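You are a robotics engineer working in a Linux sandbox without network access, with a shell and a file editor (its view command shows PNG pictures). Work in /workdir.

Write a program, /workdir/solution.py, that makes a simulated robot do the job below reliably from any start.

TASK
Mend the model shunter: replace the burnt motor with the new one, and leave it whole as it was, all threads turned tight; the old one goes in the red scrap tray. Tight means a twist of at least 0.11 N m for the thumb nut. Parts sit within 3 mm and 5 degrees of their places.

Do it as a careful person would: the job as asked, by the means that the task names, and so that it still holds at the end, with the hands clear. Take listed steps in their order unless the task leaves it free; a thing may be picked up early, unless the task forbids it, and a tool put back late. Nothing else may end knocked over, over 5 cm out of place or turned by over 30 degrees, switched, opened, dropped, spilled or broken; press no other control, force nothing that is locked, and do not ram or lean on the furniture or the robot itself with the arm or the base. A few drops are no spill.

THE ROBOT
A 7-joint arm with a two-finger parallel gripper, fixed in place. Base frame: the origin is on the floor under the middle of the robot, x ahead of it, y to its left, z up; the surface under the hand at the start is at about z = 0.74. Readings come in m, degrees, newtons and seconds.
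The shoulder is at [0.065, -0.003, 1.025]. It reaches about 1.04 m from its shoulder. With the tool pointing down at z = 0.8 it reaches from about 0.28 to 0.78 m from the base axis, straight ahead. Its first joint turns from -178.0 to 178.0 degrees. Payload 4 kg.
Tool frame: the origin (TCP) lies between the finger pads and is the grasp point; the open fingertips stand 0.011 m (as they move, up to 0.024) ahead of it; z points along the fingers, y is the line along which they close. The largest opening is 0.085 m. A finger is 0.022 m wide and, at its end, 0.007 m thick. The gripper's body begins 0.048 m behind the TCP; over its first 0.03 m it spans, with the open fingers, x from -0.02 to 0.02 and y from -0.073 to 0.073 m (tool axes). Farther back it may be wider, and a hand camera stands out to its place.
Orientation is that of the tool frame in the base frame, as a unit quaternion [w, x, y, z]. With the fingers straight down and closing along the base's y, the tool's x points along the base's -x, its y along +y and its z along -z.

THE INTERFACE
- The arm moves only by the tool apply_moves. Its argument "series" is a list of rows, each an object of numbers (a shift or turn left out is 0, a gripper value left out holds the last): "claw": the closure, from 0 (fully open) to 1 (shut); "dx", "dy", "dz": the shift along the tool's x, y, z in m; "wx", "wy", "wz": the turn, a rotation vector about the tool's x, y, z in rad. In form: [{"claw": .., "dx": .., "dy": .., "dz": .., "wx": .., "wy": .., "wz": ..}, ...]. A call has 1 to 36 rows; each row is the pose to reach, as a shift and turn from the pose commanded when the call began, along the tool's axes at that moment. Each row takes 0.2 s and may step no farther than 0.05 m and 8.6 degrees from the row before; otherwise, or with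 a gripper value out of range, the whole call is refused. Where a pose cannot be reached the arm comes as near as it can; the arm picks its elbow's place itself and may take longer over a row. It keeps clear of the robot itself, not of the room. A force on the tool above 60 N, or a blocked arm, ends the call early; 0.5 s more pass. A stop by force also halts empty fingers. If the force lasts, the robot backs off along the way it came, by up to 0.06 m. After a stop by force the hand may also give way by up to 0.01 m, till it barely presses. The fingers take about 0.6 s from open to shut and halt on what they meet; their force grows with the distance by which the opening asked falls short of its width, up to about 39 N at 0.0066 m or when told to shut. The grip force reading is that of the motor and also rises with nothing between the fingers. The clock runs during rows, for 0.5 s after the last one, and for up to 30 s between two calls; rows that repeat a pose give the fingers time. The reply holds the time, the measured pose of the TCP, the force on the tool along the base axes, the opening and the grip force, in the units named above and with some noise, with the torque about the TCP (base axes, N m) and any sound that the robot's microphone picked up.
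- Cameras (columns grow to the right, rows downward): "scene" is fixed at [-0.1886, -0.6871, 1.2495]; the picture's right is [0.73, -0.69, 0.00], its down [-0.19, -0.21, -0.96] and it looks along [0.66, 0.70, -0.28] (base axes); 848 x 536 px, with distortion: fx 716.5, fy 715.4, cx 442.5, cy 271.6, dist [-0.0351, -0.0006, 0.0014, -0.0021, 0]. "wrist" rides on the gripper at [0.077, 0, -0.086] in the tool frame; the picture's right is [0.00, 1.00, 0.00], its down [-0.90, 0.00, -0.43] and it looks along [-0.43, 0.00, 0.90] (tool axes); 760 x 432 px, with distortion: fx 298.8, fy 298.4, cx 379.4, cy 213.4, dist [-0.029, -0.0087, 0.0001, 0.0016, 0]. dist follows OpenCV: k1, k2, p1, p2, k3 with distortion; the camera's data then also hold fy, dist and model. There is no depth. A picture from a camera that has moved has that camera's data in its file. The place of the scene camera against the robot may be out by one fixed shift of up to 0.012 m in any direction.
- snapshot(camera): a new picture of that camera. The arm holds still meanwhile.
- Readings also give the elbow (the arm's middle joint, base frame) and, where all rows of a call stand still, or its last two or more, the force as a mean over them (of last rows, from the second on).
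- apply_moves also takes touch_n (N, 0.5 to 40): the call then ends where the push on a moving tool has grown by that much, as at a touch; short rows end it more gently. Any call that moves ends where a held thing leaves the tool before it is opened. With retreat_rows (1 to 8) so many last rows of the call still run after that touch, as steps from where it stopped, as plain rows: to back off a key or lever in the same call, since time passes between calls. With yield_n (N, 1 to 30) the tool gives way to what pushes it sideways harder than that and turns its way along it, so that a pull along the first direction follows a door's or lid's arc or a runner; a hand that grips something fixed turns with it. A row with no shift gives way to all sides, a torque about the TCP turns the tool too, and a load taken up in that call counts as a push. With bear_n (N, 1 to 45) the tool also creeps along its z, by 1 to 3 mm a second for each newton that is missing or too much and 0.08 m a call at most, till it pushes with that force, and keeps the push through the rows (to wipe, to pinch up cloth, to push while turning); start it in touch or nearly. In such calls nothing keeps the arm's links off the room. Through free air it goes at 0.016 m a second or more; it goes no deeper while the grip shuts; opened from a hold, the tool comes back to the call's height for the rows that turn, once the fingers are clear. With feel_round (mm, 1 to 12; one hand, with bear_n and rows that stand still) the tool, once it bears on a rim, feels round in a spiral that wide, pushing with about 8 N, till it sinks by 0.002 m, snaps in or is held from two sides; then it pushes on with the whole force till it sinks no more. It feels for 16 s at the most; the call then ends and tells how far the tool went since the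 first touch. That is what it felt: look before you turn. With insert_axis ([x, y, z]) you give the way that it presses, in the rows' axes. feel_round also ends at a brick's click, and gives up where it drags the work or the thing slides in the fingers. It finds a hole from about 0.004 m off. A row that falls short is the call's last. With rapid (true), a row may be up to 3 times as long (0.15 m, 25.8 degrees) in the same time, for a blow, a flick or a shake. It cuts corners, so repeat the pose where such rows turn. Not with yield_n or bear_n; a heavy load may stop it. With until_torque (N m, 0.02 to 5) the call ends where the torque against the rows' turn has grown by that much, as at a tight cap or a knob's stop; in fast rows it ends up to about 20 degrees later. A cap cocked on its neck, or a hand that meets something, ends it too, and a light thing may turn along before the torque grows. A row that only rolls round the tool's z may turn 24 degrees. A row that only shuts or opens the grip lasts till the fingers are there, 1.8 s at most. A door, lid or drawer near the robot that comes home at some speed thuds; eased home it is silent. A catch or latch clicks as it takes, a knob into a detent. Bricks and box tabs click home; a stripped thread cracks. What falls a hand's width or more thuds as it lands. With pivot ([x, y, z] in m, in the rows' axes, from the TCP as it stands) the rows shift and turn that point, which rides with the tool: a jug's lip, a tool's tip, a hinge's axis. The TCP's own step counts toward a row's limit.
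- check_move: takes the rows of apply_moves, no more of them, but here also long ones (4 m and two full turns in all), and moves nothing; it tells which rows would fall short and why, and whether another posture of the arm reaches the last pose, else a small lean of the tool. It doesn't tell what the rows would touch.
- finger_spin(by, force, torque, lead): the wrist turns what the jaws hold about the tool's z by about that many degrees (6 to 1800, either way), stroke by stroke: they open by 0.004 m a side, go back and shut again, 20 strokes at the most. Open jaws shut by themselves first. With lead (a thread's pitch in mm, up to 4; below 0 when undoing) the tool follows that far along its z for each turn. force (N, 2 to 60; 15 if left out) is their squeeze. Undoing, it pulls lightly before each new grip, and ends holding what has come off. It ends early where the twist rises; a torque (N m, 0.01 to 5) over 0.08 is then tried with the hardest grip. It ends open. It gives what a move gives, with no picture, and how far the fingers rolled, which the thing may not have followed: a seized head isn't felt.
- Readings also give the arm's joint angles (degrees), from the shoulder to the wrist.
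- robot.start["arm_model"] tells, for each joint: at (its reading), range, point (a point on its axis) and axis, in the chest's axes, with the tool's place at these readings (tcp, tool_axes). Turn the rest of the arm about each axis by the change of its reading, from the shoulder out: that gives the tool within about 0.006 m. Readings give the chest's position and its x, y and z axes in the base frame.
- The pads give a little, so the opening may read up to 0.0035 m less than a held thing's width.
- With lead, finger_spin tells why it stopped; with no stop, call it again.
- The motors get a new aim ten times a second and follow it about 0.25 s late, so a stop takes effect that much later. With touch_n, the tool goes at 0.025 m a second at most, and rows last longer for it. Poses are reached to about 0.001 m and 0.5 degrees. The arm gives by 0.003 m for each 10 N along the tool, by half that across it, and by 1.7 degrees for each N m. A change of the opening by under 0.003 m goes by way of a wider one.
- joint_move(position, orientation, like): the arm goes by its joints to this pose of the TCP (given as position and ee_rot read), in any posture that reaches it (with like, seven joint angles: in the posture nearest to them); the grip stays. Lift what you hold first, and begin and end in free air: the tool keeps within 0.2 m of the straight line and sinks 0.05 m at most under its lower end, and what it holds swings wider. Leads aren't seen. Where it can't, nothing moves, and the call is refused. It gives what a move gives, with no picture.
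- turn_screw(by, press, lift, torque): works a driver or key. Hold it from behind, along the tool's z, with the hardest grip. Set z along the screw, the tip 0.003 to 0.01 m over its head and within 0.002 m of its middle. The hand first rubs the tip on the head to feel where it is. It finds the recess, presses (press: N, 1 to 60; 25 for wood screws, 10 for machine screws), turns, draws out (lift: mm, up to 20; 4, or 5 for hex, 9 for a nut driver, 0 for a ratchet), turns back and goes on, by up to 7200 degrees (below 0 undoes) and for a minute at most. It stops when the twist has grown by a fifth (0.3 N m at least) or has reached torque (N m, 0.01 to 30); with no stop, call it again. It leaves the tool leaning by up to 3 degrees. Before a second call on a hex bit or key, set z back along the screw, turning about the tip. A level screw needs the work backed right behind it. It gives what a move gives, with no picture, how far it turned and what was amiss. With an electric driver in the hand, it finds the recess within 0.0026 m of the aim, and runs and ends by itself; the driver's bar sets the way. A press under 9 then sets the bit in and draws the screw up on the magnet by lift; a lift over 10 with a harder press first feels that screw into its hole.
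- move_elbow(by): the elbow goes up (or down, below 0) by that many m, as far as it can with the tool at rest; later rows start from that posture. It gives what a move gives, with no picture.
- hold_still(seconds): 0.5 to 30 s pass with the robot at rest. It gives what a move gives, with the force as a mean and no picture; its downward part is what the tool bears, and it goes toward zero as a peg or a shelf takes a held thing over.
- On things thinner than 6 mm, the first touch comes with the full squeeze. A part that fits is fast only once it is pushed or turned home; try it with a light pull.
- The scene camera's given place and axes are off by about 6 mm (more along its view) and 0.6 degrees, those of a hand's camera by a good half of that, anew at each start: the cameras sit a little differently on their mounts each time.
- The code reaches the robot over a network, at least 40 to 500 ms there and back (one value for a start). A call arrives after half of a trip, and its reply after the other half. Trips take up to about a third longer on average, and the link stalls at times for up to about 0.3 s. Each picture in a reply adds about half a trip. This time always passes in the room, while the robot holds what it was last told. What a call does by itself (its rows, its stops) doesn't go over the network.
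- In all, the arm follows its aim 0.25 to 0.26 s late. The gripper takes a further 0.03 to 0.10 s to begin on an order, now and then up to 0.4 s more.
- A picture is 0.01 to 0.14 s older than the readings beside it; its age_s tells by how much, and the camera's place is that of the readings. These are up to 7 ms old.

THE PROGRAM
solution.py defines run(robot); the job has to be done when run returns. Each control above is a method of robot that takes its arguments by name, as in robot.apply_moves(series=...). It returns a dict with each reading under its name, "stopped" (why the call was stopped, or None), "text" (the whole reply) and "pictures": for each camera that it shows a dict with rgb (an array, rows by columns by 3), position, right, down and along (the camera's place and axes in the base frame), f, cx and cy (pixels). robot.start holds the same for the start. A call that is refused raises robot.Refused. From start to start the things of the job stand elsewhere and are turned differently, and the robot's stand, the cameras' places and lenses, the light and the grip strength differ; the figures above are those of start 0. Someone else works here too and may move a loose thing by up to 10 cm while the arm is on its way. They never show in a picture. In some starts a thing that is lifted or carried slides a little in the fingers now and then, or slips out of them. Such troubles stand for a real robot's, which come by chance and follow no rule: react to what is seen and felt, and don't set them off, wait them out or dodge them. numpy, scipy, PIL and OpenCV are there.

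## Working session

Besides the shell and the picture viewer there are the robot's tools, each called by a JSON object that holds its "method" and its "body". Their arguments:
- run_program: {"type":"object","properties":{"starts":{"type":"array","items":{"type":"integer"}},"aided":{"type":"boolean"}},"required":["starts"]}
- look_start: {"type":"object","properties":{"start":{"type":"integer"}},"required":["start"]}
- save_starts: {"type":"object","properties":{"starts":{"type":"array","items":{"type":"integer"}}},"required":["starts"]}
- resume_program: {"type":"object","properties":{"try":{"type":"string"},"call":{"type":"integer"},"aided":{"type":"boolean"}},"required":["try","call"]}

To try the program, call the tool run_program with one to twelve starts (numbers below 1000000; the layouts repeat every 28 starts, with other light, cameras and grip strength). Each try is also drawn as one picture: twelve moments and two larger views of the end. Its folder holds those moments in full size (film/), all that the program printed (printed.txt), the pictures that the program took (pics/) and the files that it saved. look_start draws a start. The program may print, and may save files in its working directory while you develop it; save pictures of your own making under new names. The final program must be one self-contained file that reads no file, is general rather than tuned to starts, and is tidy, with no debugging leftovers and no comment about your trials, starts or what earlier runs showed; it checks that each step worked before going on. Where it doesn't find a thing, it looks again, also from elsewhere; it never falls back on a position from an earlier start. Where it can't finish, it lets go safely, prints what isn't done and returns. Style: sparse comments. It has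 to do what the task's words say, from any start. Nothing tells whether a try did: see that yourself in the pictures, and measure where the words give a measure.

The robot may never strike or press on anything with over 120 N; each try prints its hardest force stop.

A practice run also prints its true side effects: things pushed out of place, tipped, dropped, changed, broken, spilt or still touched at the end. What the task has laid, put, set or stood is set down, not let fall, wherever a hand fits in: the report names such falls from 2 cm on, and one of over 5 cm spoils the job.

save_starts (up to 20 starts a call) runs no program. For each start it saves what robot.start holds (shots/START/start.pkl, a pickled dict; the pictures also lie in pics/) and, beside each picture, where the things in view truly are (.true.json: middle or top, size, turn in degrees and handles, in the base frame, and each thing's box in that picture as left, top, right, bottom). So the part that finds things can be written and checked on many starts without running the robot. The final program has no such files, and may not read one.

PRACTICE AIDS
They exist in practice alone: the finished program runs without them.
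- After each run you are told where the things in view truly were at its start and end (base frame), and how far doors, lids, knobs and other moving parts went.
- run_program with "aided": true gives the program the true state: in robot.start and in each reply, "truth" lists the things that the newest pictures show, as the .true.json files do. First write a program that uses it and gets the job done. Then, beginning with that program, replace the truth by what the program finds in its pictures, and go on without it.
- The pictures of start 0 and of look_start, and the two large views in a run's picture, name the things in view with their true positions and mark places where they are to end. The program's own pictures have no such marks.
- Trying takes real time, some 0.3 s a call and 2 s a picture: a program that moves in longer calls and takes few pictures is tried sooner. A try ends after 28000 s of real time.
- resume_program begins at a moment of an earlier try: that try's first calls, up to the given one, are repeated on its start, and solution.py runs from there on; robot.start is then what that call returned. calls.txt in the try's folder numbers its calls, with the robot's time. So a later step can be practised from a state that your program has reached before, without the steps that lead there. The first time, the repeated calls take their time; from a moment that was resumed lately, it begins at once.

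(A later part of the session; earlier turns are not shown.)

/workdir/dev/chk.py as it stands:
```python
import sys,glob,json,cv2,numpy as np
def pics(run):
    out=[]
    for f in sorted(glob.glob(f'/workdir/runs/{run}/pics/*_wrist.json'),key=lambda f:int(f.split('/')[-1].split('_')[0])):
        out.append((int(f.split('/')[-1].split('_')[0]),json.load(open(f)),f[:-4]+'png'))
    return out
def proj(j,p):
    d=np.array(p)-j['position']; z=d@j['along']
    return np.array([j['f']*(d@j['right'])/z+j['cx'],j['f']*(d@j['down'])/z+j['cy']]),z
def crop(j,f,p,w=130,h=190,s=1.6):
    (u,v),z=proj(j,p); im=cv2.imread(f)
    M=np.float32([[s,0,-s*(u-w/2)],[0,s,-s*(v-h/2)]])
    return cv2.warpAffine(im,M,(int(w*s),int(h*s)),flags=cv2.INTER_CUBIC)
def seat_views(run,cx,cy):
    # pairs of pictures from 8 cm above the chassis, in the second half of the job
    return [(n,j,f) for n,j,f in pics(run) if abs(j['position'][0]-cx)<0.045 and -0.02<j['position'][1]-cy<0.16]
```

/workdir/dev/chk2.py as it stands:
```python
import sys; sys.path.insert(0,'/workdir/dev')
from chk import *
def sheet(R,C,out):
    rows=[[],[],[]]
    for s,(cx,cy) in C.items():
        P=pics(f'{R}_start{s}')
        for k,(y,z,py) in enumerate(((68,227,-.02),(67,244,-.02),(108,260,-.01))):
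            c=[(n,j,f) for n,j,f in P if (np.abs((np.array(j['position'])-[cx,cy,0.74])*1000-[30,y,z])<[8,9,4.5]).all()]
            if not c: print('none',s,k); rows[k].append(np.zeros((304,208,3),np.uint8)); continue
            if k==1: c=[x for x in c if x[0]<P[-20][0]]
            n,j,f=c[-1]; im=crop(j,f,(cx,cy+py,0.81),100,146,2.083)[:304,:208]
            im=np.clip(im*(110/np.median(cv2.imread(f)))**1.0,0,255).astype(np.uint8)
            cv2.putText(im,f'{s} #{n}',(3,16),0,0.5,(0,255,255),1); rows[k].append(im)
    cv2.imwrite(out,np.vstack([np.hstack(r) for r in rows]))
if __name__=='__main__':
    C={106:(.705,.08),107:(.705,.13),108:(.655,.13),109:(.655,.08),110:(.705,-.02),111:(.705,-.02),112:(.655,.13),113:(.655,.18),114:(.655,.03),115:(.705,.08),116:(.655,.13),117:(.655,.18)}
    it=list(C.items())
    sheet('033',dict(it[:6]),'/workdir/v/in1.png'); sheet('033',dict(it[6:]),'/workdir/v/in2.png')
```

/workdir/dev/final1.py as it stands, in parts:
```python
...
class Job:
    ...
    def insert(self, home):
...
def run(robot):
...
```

View /workdir/v/in1.png

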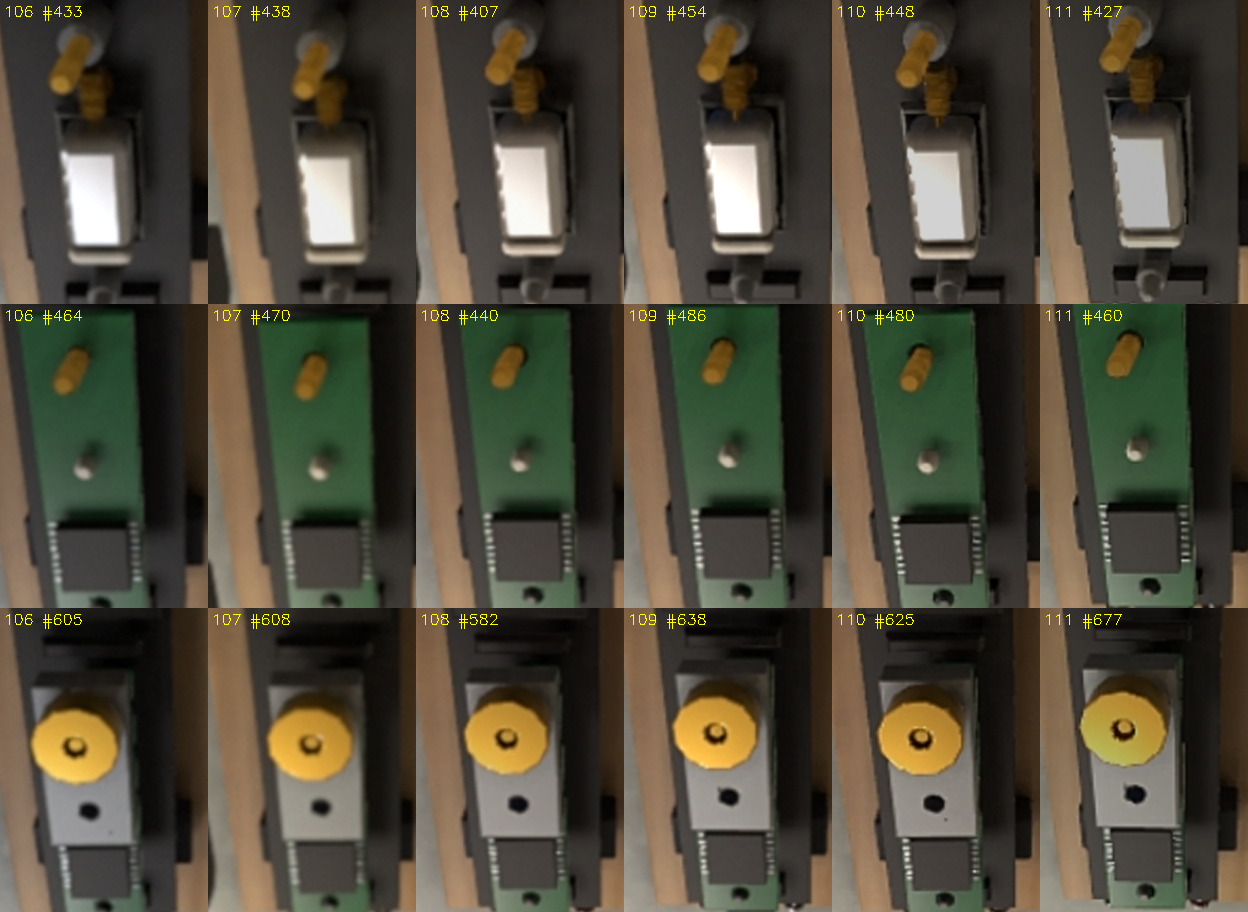

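View /workdir/v/in2.png

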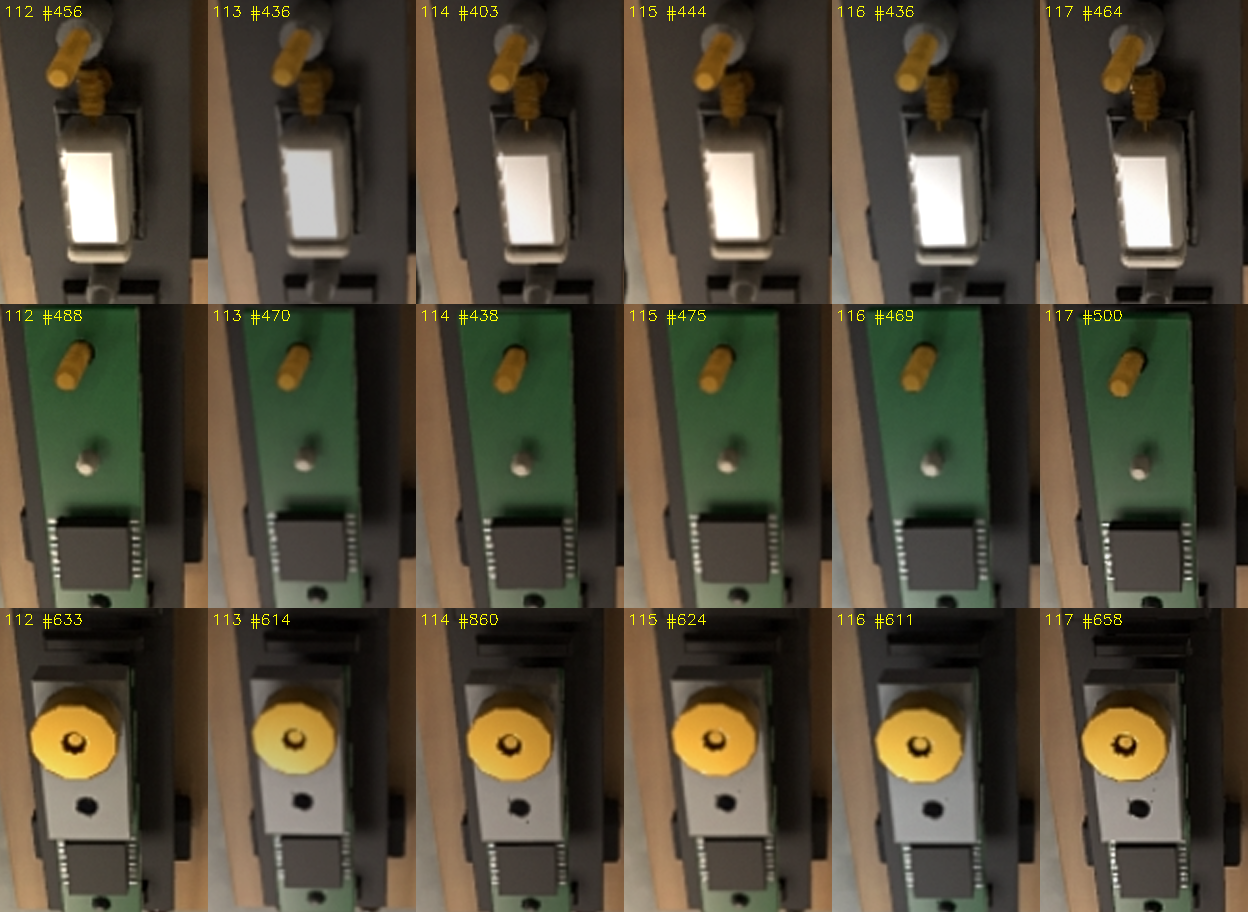

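```bash
cd /workdir && cat > dev/chk3.py <<'EOF'
import sys; sys.path.insert(0,'/workdir/dev')
from chk import *
C={106:(.705,.08),107:(.705,.13),108:(.655,.13),109:(.655,.08),110:(.705,-.02),111:(.705,-.02),112:(.655,.13),113:(.655,.18),114:(.655,.03),115:(.705,.08),116:(.655,.13),117:(.655,.18)}
# the usual sequence: after the surveys, 7 pictures a part (6 or 8 for the burnt motor)
for s,(cx,cy) in C.items():
    P=pics(f'033_start{s}')
    Q=np.array([(np.array(j['position'])-[cx,cy,0.74])*1000 for n,j,f in P])
    first=next(i for i in range(9,len(Q)) if abs(abs(Q[i,0])-30)<6 and abs(Q[i,2]-253)<6)
    print(s,'before cab',first,'after',len(Q)-first, ''.join('S' if abs(q[0])<40 and 0<q[1]<200 and q[2]<300 else 'H' if q[2]>330 else '.' for q in Q[first:]))
EOF
python3 dev/chk3.py
```

```text
106 before cab 23 after 87 SSSS..SSSS..SSSS..SSSSSSSSS..SSSS..SSSS........SSS....SSS....SSS....SSS....SSS....SSSSS
107 before cab 19 after 95 SSSS..SSSS..SSSS..SSSS..SSSS..SSSS..............SSS....SSS....SSS....SSS...SS......SSS....SSSSS
108 before cab 19 after 84 SSSS..SSSS..SSSS..SSSS..SSSS..SSSS..........SSS....SSS....SSS....SSS....SSS....SSSSS
109 before cab 19 after 86 SSSS..SSSS..SSSS..SSSS..SSSS..SSSS............SSS....SSS....SSS....SSS....SSS....SSSSS
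110 before cab 15 after 90 SSSS..SSSS..SSSS..SSSS..SSSS..SSSS................SSS....SSS....SSS....SSS....SSS....SSSSS
111 before cab 15 after 95 SSSS..SSSS..SSSS..SSSS..SSSS..SSSS............SSS....SSS....SSS...SS........SSS....SSS....SSSSS
112 before cab 19 after 90 SSSS..SSSS..SSSS..SSSS..SSSS..SSSS................SSS....SSS....SSS....SSS....SSS....SSSSS
113 before cab 21 after 86 SSSS..SSSS..SSSS..SSSS..SSSS..SSSS............SSS....SSS....SSS....SSS....SSS....SSSSS
114 before cab 17 after 130 SSSS..SSSS..SSSS..SSSS..SSSS..SSSS.HHHH........SSS....SSS....SSS...SS..............SSS.............SS..........SSS....SSS....SSSSS
115 before cab 19 after 86 SSSS..SSSS..SSSS..SSSS..SSSS..SSSS............SSS....SSS....SSS....SSS....SSS....SSSSS
116 before cab 19 after 86 SSSS..SSSS..SSSS..SSSS..SSSS..SSSS............SSS....SSS....SSS....SSS....SSS....SSSSS
117 before cab 21 after 86 SSSS..SSSS..SSSS..SSSS..SSSS..SSSS............SSS....SSS....SSS....SSS....SSS....SSSSS
```

```bash
cd /workdir && cat > dev/chk4.py <<'EOF'
import sys; sys.path.insert(0,'/workdir/dev')
from chk import *
def strip(run,first,idx,out,cols=6,sc=0.42):
    P=pics(run); ims=[]
    for i in idx:
        n,j,f=P[first+i]; im=cv2.imread(f); im=np.clip(im*(115/np.median(im)),0,255).astype(np.uint8)[:,130:630]
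        im=cv2.resize(im,None,fx=sc*1.2,fy=sc*1.2,interpolation=cv2.INTER_AREA); cv2.putText(im,f'{run[-3:]} #{n}',(3,16),0,0.5,(0,255,255),1); ims.append(im)
    return ims
def save(ims,out,cols=6):
    while len(ims)%cols: ims.append(np.zeros_like(ims[0]))
    cv2.imwrite(out,np.vstack([np.hstack(ims[i:i+cols]) for i in range(0,len(ims),cols)]))
if __name__=='__main__':
    save(strip('033_start114',17,[34,35,37,39,41,43,45,46]+list(range(64,112,2)),None),'/workdir/v/a.png',cols=6)
    save(strip('033_start106',23,range(18,30),None)+strip('033_start107',19,range(72,84),None)+strip('033_start111',15,range(63,75),None),'/workdir/v/b.png')
EOF
python3 dev/chk4.py
```

```text
(no output)
```

View /workdir/v/a.png

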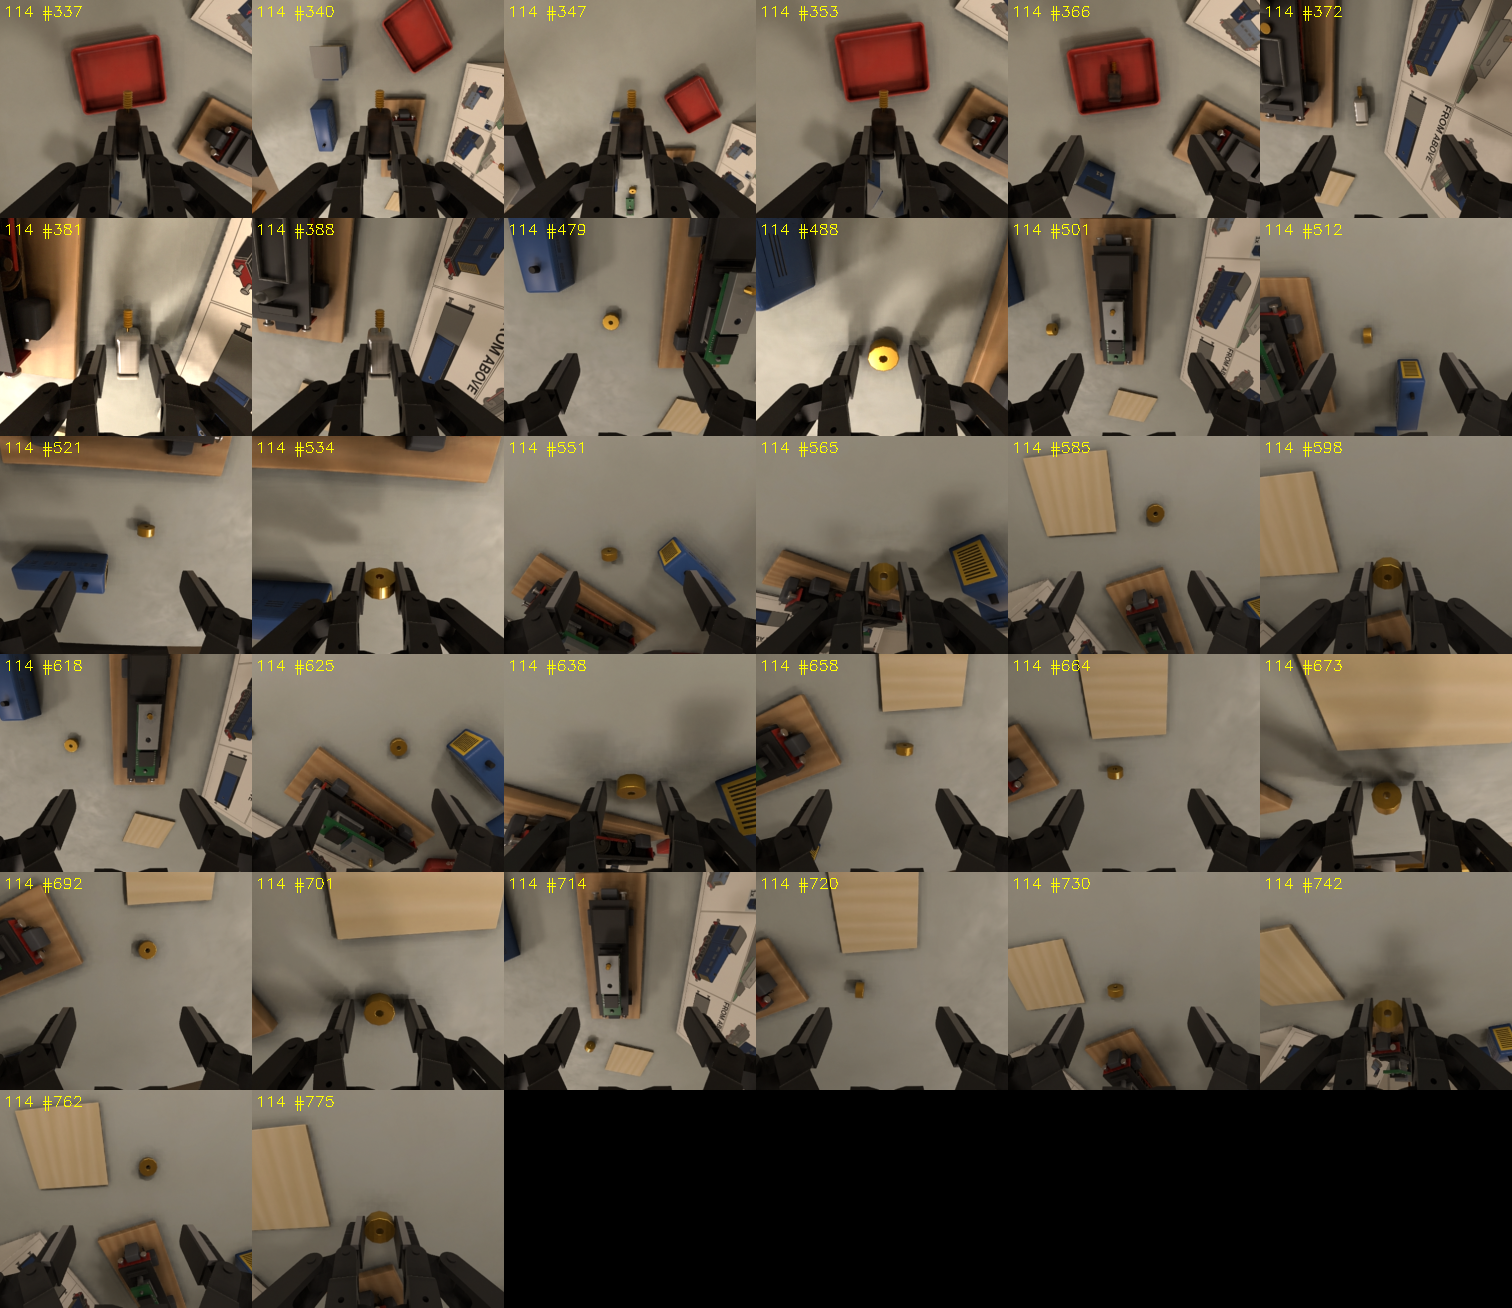

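View /workdir/v/b.png

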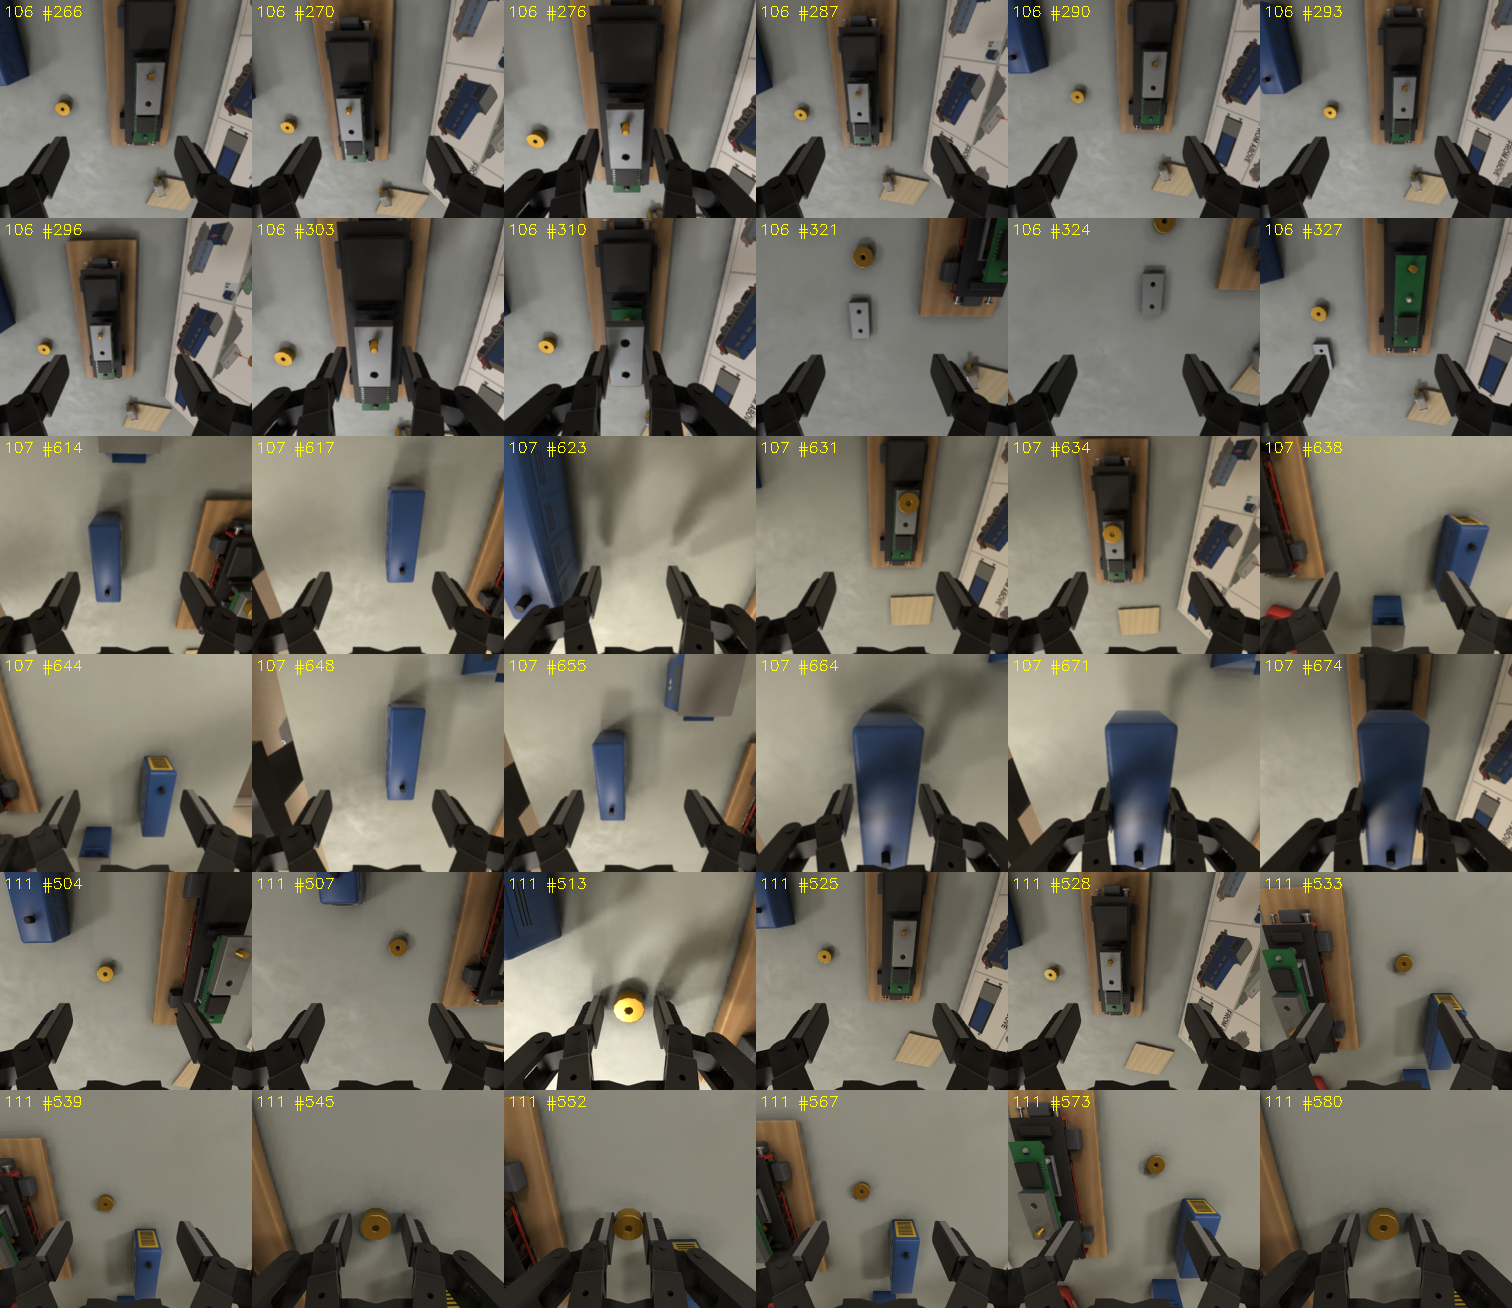

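{"method": "run_program", "body": {"starts": [118,119,120,121,122,123,124,125,126,127,128,129], "aided": false}}

```text
start 118: the program ran to its end; ended at 1315 s after 731 calls; force stops 0; side effects: none; picture: runs/034_start118/film.png
truly, at the start (base frame, m): new motor middle [0.734, -0.25, 0.753], turned 87.0 degrees; long bonnet middle [0.705, 0.051, 0.824], turned -90.0 degrees; shunter cab middle [0.705, 0.141, 0.829], turned -90.0 degrees; red scrap tray top [0.707, 0.321, 0.744], turned -100.0 degrees; shunter chassis middle [0.705, 0.08, 0.798], turned -90.0 degrees; service cradle middle [0.705, 0.08, 0.762], turned -90.0 degrees; spares board middle [0.744, -0.18, 0.743], turned -99.0 degrees
truly, at the end (base frame, m): long bonnet middle [0.706, 0.052, 0.824], turned -90.0 degrees; shunter cab middle [0.706, 0.141, 0.829], turned -90.0 degrees; burnt motor middle [0.7, 0.319, 0.754], turned -153.0 degrees; shunter chassis middle [0.705, 0.08, 0.798], turned -90.0 degrees; service cradle middle [0.705, 0.08, 0.762], turned -90.0 degrees; spares board middle [0.744, -0.18, 0.743], turned -99.0 degrees
The shunter is mended and the burnt motor lies in the scrap tray.

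start 119: the program ran to its end; ended at 986 s after 589 calls; force stops 0; side effects: none; picture: runs/034_start119/film.png
truly, at the start (base frame, m): new motor middle [0.693, -0.178, 0.756], turned -68.0 degrees; long bonnet middle [0.705, 0.051, 0.824], turned -90.0 degrees; shunter cab middle [0.705, 0.141, 0.829], turned -90.0 degrees; red scrap tray top [0.734, 0.313, 0.744], turned -101.0 degrees; shunter chassis middle [0.705, 0.08, 0.798], turned -90.0 degrees; service cradle middle [0.705, 0.08, 0.762], turned -90.0 degrees
truly, at the end (base frame, m): long bonnet middle [0.706, 0.05, 0.824], turned -90.0 degrees; shunter cab middle [0.705, 0.14, 0.829], turned -90.0 degrees; burnt motor middle [0.728, 0.311, 0.754], turned -155.0 degrees; red scrap tray top [0.734, 0.313, 0.744], turned -101.0 degrees; shunter chassis middle [0.705, 0.08, 0.798], turned -90.0 degrees; service cradle middle [0.705, 0.08, 0.762], turned -90.0 degrees; spares board middle [0.748, -0.208, 0.743], turned -85.0 degrees
The shunter is mended and the burnt motor lies in the scrap tray.

start 120: the program ran to its end; ended at 1092 s after 645 calls; force stops 0; side effects: none; picture: runs/034_start120/film.png
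truly, at the start (base frame, m): new motor middle [0.65, -0.371, 0.75], turned -46.0 degrees; long bonnet middle [0.705, -0.149, 0.824], turned -90.0 degrees; shunter cab middle [0.705, -0.059, 0.829], turned -90.0 degrees; red scrap tray top [0.785, 0.185, 0.744], turned -69.0 degrees; scrap tray middle [0.785, 0.185, 0.752], turned -69.0 degrees
truly, at the end (base frame, m): long bonnet middle [0.705, -0.149, 0.824], turned -90.0 degrees; shunter cab middle [0.705, -0.059, 0.829], turned -90.0 degrees; burnt motor middle [0.776, 0.185, 0.754], turned -166.0 degrees; red scrap tray top [0.785, 0.185, 0.744], turned -69.0 degrees; shunter chassis middle [0.705, -0.12, 0.798], turned -90.0 degrees; service cradle middle [0.705, -0.12, 0.762], turned -90.0 degrees; scrap tray middle [0.785, 0.185, 0.752], turned -69.0 degrees
The shunter is mended and the burnt motor lies in the scrap tray.

start 121: the program ran to its end; ended at 1442 s after 714 calls; force stops 0; side effects: none; picture: runs/034_start121/film.png
truly, at the start (base frame, m): new motor middle [0.648, -0.144, 0.756], turned 41.0 degrees; long bonnet middle [0.655, 0.051, 0.824], turned -90.0 degrees; shunter cab middle [0.655, 0.141, 0.829], turned -90.0 degrees; red scrap tray top [0.687, 0.376, 0.744], turned -85.0 degrees; shunter chassis middle [0.655, 0.08, 0.798], turned -90.0 degrees; service cradle middle [0.655, 0.08, 0.762], turned -90.0 degrees; spares board middle [0.688, -0.191, 0.743], turned -90.0 degrees; shunter leaflet middle [0.889, 0.081, 0.873], turned -85.0 degrees
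truly, at the end (base frame, m): long bonnet middle [0.655, 0.051, 0.824], turned -90.0 degrees; shunter cab middle [0.655, 0.141, 0.829], turned -90.0 degrees; burnt motor middle [0.679, 0.371, 0.754], turned -149.0 degrees; red scrap tray top [0.687, 0.376, 0.744], turned -85.0 degrees; shunter chassis middle [0.655, 0.08, 0.798], turned -90.0 degrees; service cradle middle [0.655, 0.08, 0.762], turned -90.0 degrees; spares board middle [0.688, -0.191, 0.743], turned -90.0 degrees; shunter leaflet middle [0.889, 0.081, 0.873], turned -85.0 degrees
The shunter is mended and the burnt motor lies in the scrap tray.

start 122: the program ran to its end; ended at 1021 s after 641 calls; force stops 0; side effects: none; picture: runs/034_start122/film.png
truly, at the start (base frame, m): new motor middle [0.601, -0.292, 0.75], turned -42.0 degrees; long bonnet middle [0.655, 0.001, 0.824], turned -90.0 degrees; shunter cab middle [0.655, 0.091, 0.829], turned -90.0 degrees; red scrap tray top [0.688, 0.282, 0.744], turned -58.0 degrees
truly, at the end (base frame, m): long bonnet middle [0.655, 0.002, 0.824], turned -90.0 degrees; shunter cab middle [0.655, 0.091, 0.829], turned -91.0 degrees; burnt motor middle [0.681, 0.28, 0.754], turned -156.0 degrees; shunter chassis middle [0.655, 0.031, 0.798], turned -90.0 degrees; service cradle middle [0.655, 0.03, 0.762], turned -90.0 degrees; scrap tray middle [0.688, 0.282, 0.752], turned -58.0 degrees; spares board middle [0.72, -0.276, 0.743], turned -83.0 degrees
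The shunter is mended and the burnt motor lies in the scrap tray.

start 123: the program ran to its end; ended at 1082 s after 657 calls; force stops 0; side effects: none; picture: runs/034_start123/film.png
truly, at the start (base frame, m): new motor middle [0.729, -0.137, 0.756], turned 91.0 degrees; long bonnet middle [0.655, 0.101, 0.824], turned -90.0 degrees; shunter cab middle [0.655, 0.191, 0.829], turned -90.0 degrees; red scrap tray top [0.7, 0.39, 0.744], turned -77.0 degrees; shunter chassis middle [0.655, 0.13, 0.798], turned -90.0 degrees; scrap tray middle [0.7, 0.39, 0.752], turned -77.0 degrees; service cradle middle [0.655, 0.13, 0.762], turned -90.0 degrees
truly, at the end (base frame, m): long bonnet middle [0.655, 0.101, 0.824], turned -90.0 degrees; shunter cab middle [0.655, 0.191, 0.829], turned -90.0 degrees; burnt motor middle [0.692, 0.386, 0.754], turned -149.0 degrees; red scrap tray top [0.7, 0.39, 0.744], turned -77.0 degrees; shunter chassis middle [0.655, 0.13, 0.798], turned -90.0 degrees; service cradle middle [0.655, 0.13, 0.762], turned -90.0 degrees; spares board middle [0.715, -0.172, 0.743], turned -64.0 degrees
The shunter is mended and the burnt motor lies in the scrap tray.

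start 124: the program ran to its end; ended at 1108 s after 643 calls; force stops 0; side effects: none; picture: runs/034_start124/film.png
truly, at the start (base frame, m): new motor middle [0.561, -0.023, 0.75], turned -62.0 degrees; long bonnet middle [0.655, 0.001, 0.824], turned -90.0 degrees; shunter cab middle [0.655, 0.091, 0.829], turned -90.0 degrees; red scrap tray top [0.646, 0.324, 0.744], turned -55.0 degrees; shunter chassis middle [0.655, 0.03, 0.798], turned -90.0 degrees; service cradle middle [0.655, 0.03, 0.762], turned -90.0 degrees
truly, at the end (base frame, m): long bonnet middle [0.655, 0.001, 0.824], turned -90.0 degrees; shunter cab middle [0.655, 0.091, 0.829], turned -90.0 degrees; burnt motor middle [0.64, 0.32, 0.754], turned -151.0 degrees; shunter chassis middle [0.655, 0.031, 0.798], turned -90.0 degrees; service cradle middle [0.655, 0.03, 0.762], turned -90.0 degrees; shunter leaflet middle [0.898, 0.013, 0.873], turned -84.0 degrees; spares board middle [0.683, -0.29, 0.743], turned -86.0 degrees; scrap tray middle [0.646, 0.324, 0.752], turned -55.0 degrees
The shunter is mended and the burnt motor lies in the scrap tray.

start 125: the program ran to its end; ended at 1213 s after 771 calls; force stops 0; side effects: none; picture: runs/034_start125/film.png
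truly, at the start (base frame, m): new motor middle [0.746, -0.088, 0.756], turned 155.0 degrees; long bonnet middle [0.655, 0.151, 0.824], turned -90.0 degrees; shunter cab middle [0.655, 0.241, 0.829], turned -90.0 degrees; red scrap tray top [0.658, 0.477, 0.744], turned -112.0 degrees; shunter chassis middle [0.655, 0.18, 0.798], turned -90.0 degrees
truly, at the end (base frame, m): long bonnet middle [0.655, 0.151, 0.824], turned -91.0 degrees; shunter cab middle [0.655, 0.241, 0.829], turned -91.0 degrees; burnt motor middle [0.65, 0.471, 0.754], turned -142.0 degrees; red scrap tray top [0.658, 0.477, 0.744], turned -112.0 degrees; shunter chassis middle [0.655, 0.18, 0.798], turned -90.0 degrees; spares board middle [0.687, -0.079, 0.743], turned -102.0 degrees; service cradle middle [0.655, 0.18, 0.762], turned -90.0 degrees
The shunter is mended and the burnt motor lies in the scrap tray.

start 126: the program ran to its end; ended at 1083 s after 608 calls; force stops 0; side effects: none; picture: runs/034_start126/film.png
truly, at the start (base frame, m): new motor middle [0.707, -0.188, 0.756], turned -128.0 degrees; long bonnet middle [0.705, 0.001, 0.824], turned -90.0 degrees; shunter cab middle [0.705, 0.091, 0.829], turned -90.0 degrees; red scrap tray top [0.706, 0.334, 0.744], turned -102.0 degrees; shunter chassis middle [0.705, 0.03, 0.798], turned -90.0 degrees; service cradle middle [0.705, 0.03, 0.762], turned -90.0 degrees; spares board middle [0.705, -0.241, 0.743], turned -93.0 degrees
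truly, at the end (base frame, m): long bonnet middle [0.705, 0.001, 0.824], turned -90.0 degrees; shunter cab middle [0.705, 0.091, 0.829], turned -90.0 degrees; burnt motor middle [0.699, 0.333, 0.754], turned -154.0 degrees; red scrap tray top [0.706, 0.334, 0.744], turned -102.0 degrees; shunter chassis middle [0.705, 0.03, 0.798], turned -90.0 degrees; service cradle middle [0.705, 0.03, 0.762], turned -90.0 degrees; spares board middle [0.705, -0.241, 0.743], turned -93.0 degrees
The shunter is mended and the burnt motor lies in the scrap tray.

start 127: the program ran to its end; ended at 1081 s after 671 calls; force stops 0; side effects: none; picture: runs/034_start127/film.png
truly, at the start (base frame, m): new motor middle [0.75, -0.359, 0.75], turned -149.0 degrees; long bonnet middle [0.655, 0.001, 0.824], turned -90.0 degrees; shunter cab middle [0.655, 0.091, 0.829], turned -90.0 degrees; red scrap tray top [0.695, 0.309, 0.744], turned -56.0 degrees; shunter chassis middle [0.655, 0.03, 0.798], turned -90.0 degrees; service cradle middle [0.655, 0.03, 0.762], turned -90.0 degrees; scrap tray middle [0.695, 0.309, 0.752], turned -56.0 degrees
truly, at the end (base frame, m): long bonnet middle [0.655, 0.002, 0.824], turned -90.0 degrees; shunter cab middle [0.656, 0.091, 0.829], turned -90.0 degrees; burnt motor middle [0.69, 0.306, 0.754], turned -154.0 degrees; red scrap tray top [0.695, 0.309, 0.744], turned -56.0 degrees; shunter chassis middle [0.656, 0.03, 0.798], turned -90.0 degrees; service cradle middle [0.655, 0.03, 0.762], turned -90.0 degrees; spares board middle [0.673, -0.217, 0.743], turned -114.0 degrees; shunter leaflet middle [0.896, -0.002, 0.873], turned -93.0 degrees
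The shunter is mended and the burnt motor lies in the scrap tray.

start 128: the program ran to its end; ended at 1279 s after 657 calls; force stops 0; side effects: none; picture: runs/034_start128/film.png
truly, at the start (base frame, m): new motor middle [0.669, -0.157, 0.75], turned 33.0 degrees; long bonnet middle [0.705, 0.001, 0.824], turned -90.0 degrees; shunter cab middle [0.705, 0.091, 0.829], turned -90.0 degrees; red scrap tray top [0.738, 0.352, 0.744], turned -107.0 degrees
truly, at the end (base frame, m): long bonnet middle [0.706, 0.001, 0.824], turned -90.0 degrees; shunter cab middle [0.706, 0.091, 0.829], turned -90.0 degrees; burnt motor middle [0.731, 0.35, 0.754], turned -152.0 degrees; red scrap tray top [0.738, 0.352, 0.744], turned -107.0 degrees; shunter chassis middle [0.706, 0.03, 0.798], turned -90.0 degrees; service cradle middle [0.705, 0.03, 0.762], turned -90.0 degrees
The shunter is mended and the burnt motor lies in the scrap tray.

start 129: the program ran to its end; ended at 1129 s after 641 calls; force stops 0; side effects: none; picture: runs/034_start129/film.png
truly, at the start (base frame, m): new motor middle [0.71, -0.115, 0.75], turned 40.0 degrees; long bonnet middle [0.705, 0.051, 0.824], turned -90.0 degrees; shunter cab middle [0.705, 0.141, 0.829], turned -90.0 degrees; red scrap tray top [0.72, 0.367, 0.744], turned -95.0 degrees; scrap tray middle [0.72, 0.367, 0.752], turned -95.0 degrees; shunter chassis middle [0.705, 0.08, 0.798], turned -90.0 degrees
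truly, at the end (base frame, m): long bonnet middle [0.705, 0.051, 0.824], turned -90.0 degrees; shunter cab middle [0.705, 0.141, 0.829], turned -90.0 degrees; burnt motor middle [0.715, 0.363, 0.754], turned -151.0 degrees; red scrap tray top [0.72, 0.367, 0.744], turned -95.0 degrees; shunter chassis middle [0.706, 0.08, 0.798], turned -90.0 degrees; service cradle middle [0.705, 0.08, 0.762], turned -90.0 degrees
The shunter is mended and the burnt motor lies in the scrap tray.
```

```bash
cd /workdir && cat > dev/chk5.py <<'EOF'
import sys; sys.path.insert(0,'/workdir/dev')
from chk2 import *
C={118:(.705,.08),119:(.705,.08),120:(.705,-.12),121:(.655,.08),122:(.655,.03),123:(.655,.13),124:(.655,.03),125:(.655,.18),126:(.705,.03),127:(.655,.03),128:(.705,.03),129:(.705,.08)}
it=list(C.items())
sheet('034',dict(it[:6]),'/workdir/v/in1.png'); sheet('034',dict(it[6:]),'/workdir/v/in2.png')
for s,(cx,cy) in C.items():
    P=pics(f'034_start{s}')
    Q=np.array([(np.array(j['position'])-[cx,cy,0.74])*1000 for n,j,f in P])
    first=next(i for i in range(9,len(Q)) if abs(abs(Q[i,0])-30)<6 and abs(Q[i,2]-253)<6)
    print(s,'before cab',first,'after',len(Q)-first, ''.join('S' if abs(q[0])<40 and 0<q[1]<200 and q[2]<300 else 'H' if q[2]>330 else '.' for q in Q[first:]))
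EOF
python3 dev/chk5.py
```

```text
118 before cab 19 after 99 SSSS..SSSS..SSSSSS.......SSSS..SSSS..SSSS..............SSS....SSS....SSS........SSS....SSS....SSSSS
119 before cab 15 after 86 SSSS..SSSS..SSSS..SSSS..SSSS..SSSS............SSS....SSS....SSS....SSS....SSS....SSSSS
120 before cab 15 after 86 SSSS..SSSS..SSSS..SSSS..SSSS..SSSS............SSS....SSS....SSS....SSS....SSS....SSSSS
121 before cab 19 after 102 SSSS..SSSS..SSSS..SSSS..SSSS..SSSS............SSS....SSS....SS..............SSS....SSS....SSS....SSSSS
122 before cab 15 after 86 SSSS..SSSS..SSSS..SSSS..SSSS..SSSS............SSS....SSS....SSS....SSS....SSS....SSSSS
123 before cab 19 after 84 SSSS..SSSS..SSSS..SSSS..SSSS..SSSS..........SSS....SSS....SSS....SSS....SSS....SSSSS
124 before cab 17 after 91 SSSS..SSSS..SSSS..SSSS..SSSS..SSSS.........SS......SSS....SSS....SSS....SSS....SSS....SSSSS
125 before cab 21 after 105 SSSS..SSSS..SSSS..SSSS..SSSS..SSSS.........SS.....SS......SSS....SSS....SSS....SSS...SS......SSS....SSSSS
126 before cab 15 after 86 SSSS..SSSS..SSSS..SSSS..SSSS..SSSS............SSS....SSS....SSS....SSS....SSS....SSSSS
127 before cab 19 after 86 SSSS..SSSS..SSSS..SSSS..SSSS..SSSS............SSS....SSS....SSS....SSS....SSS....SSSSS
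128 before cab 17 after 89 SSSS..SSSS..SSSS..SSSS..SSSS..SSSS........SSS....SSS....SSS...SS......SSS....SSS....SSSSS
129 before cab 23 after 84 SSSS..SSSS..SSSS..SSSS..SSSS..SSSS..........SSS....SSS....SSS....SSS....SSS....SSSSS
```

View /workdir/v/in1.png

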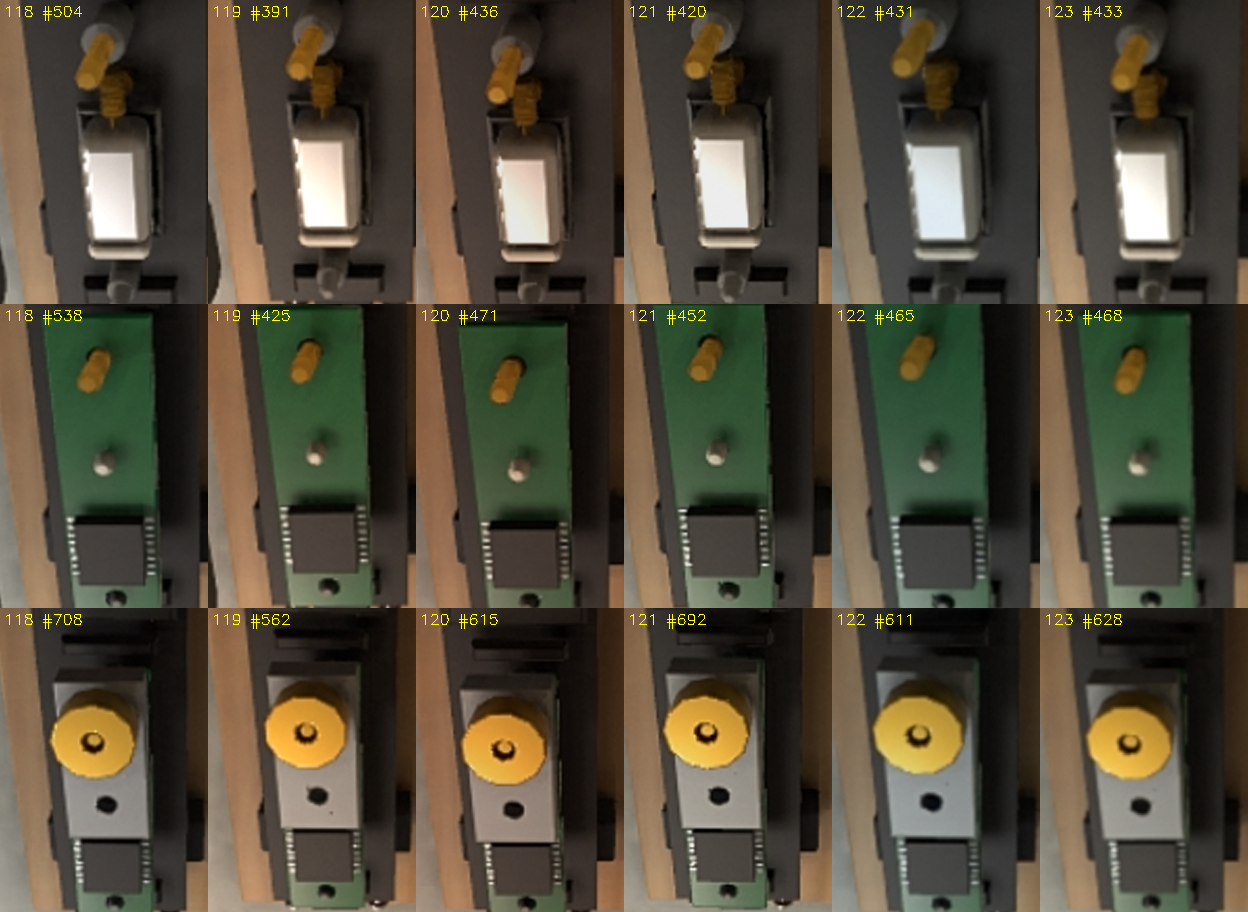

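View /workdir/v/in2.png

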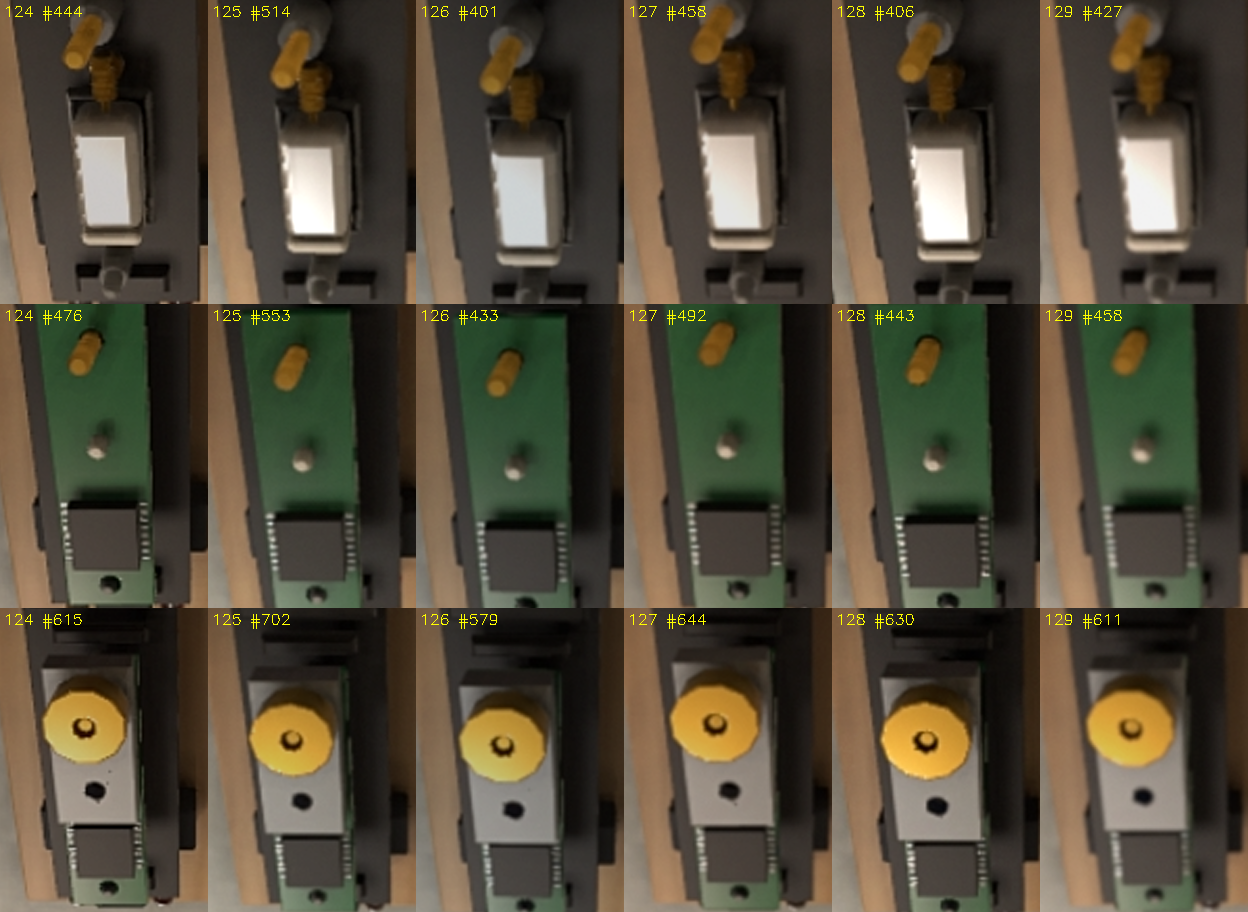

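```bash
cd /workdir && cat > dev/chk6.py <<'EOF'
import sys; sys.path.insert(0,'/workdir/dev')
from chk4 import *
save(strip('034_start118',19,[14,15,16,18,19,20,21,22,23,24,74,76],None)+strip('034_start121',19,[56,58,59,60,62,64,66,68,69,70,72,74],None)+strip('034_start124',17,[40,41,42,45,46,48],None),'/workdir/v/a.png')
save(strip('034_start125',21,[40,41,42,45,46,47,48,49,52,53,55,56,82,83,84,87,89,91],None)+strip('034_start128',17,[60,61,62,65,67,69],None)+strip('033_start110',15,[38,40,41,42,44,46],None)+strip('033_start112',19,[38,40,41,42,44,46],None),'/workdir/v/b.png')
EOF
python3 dev/chk6.py
```

```text
(no output)
```

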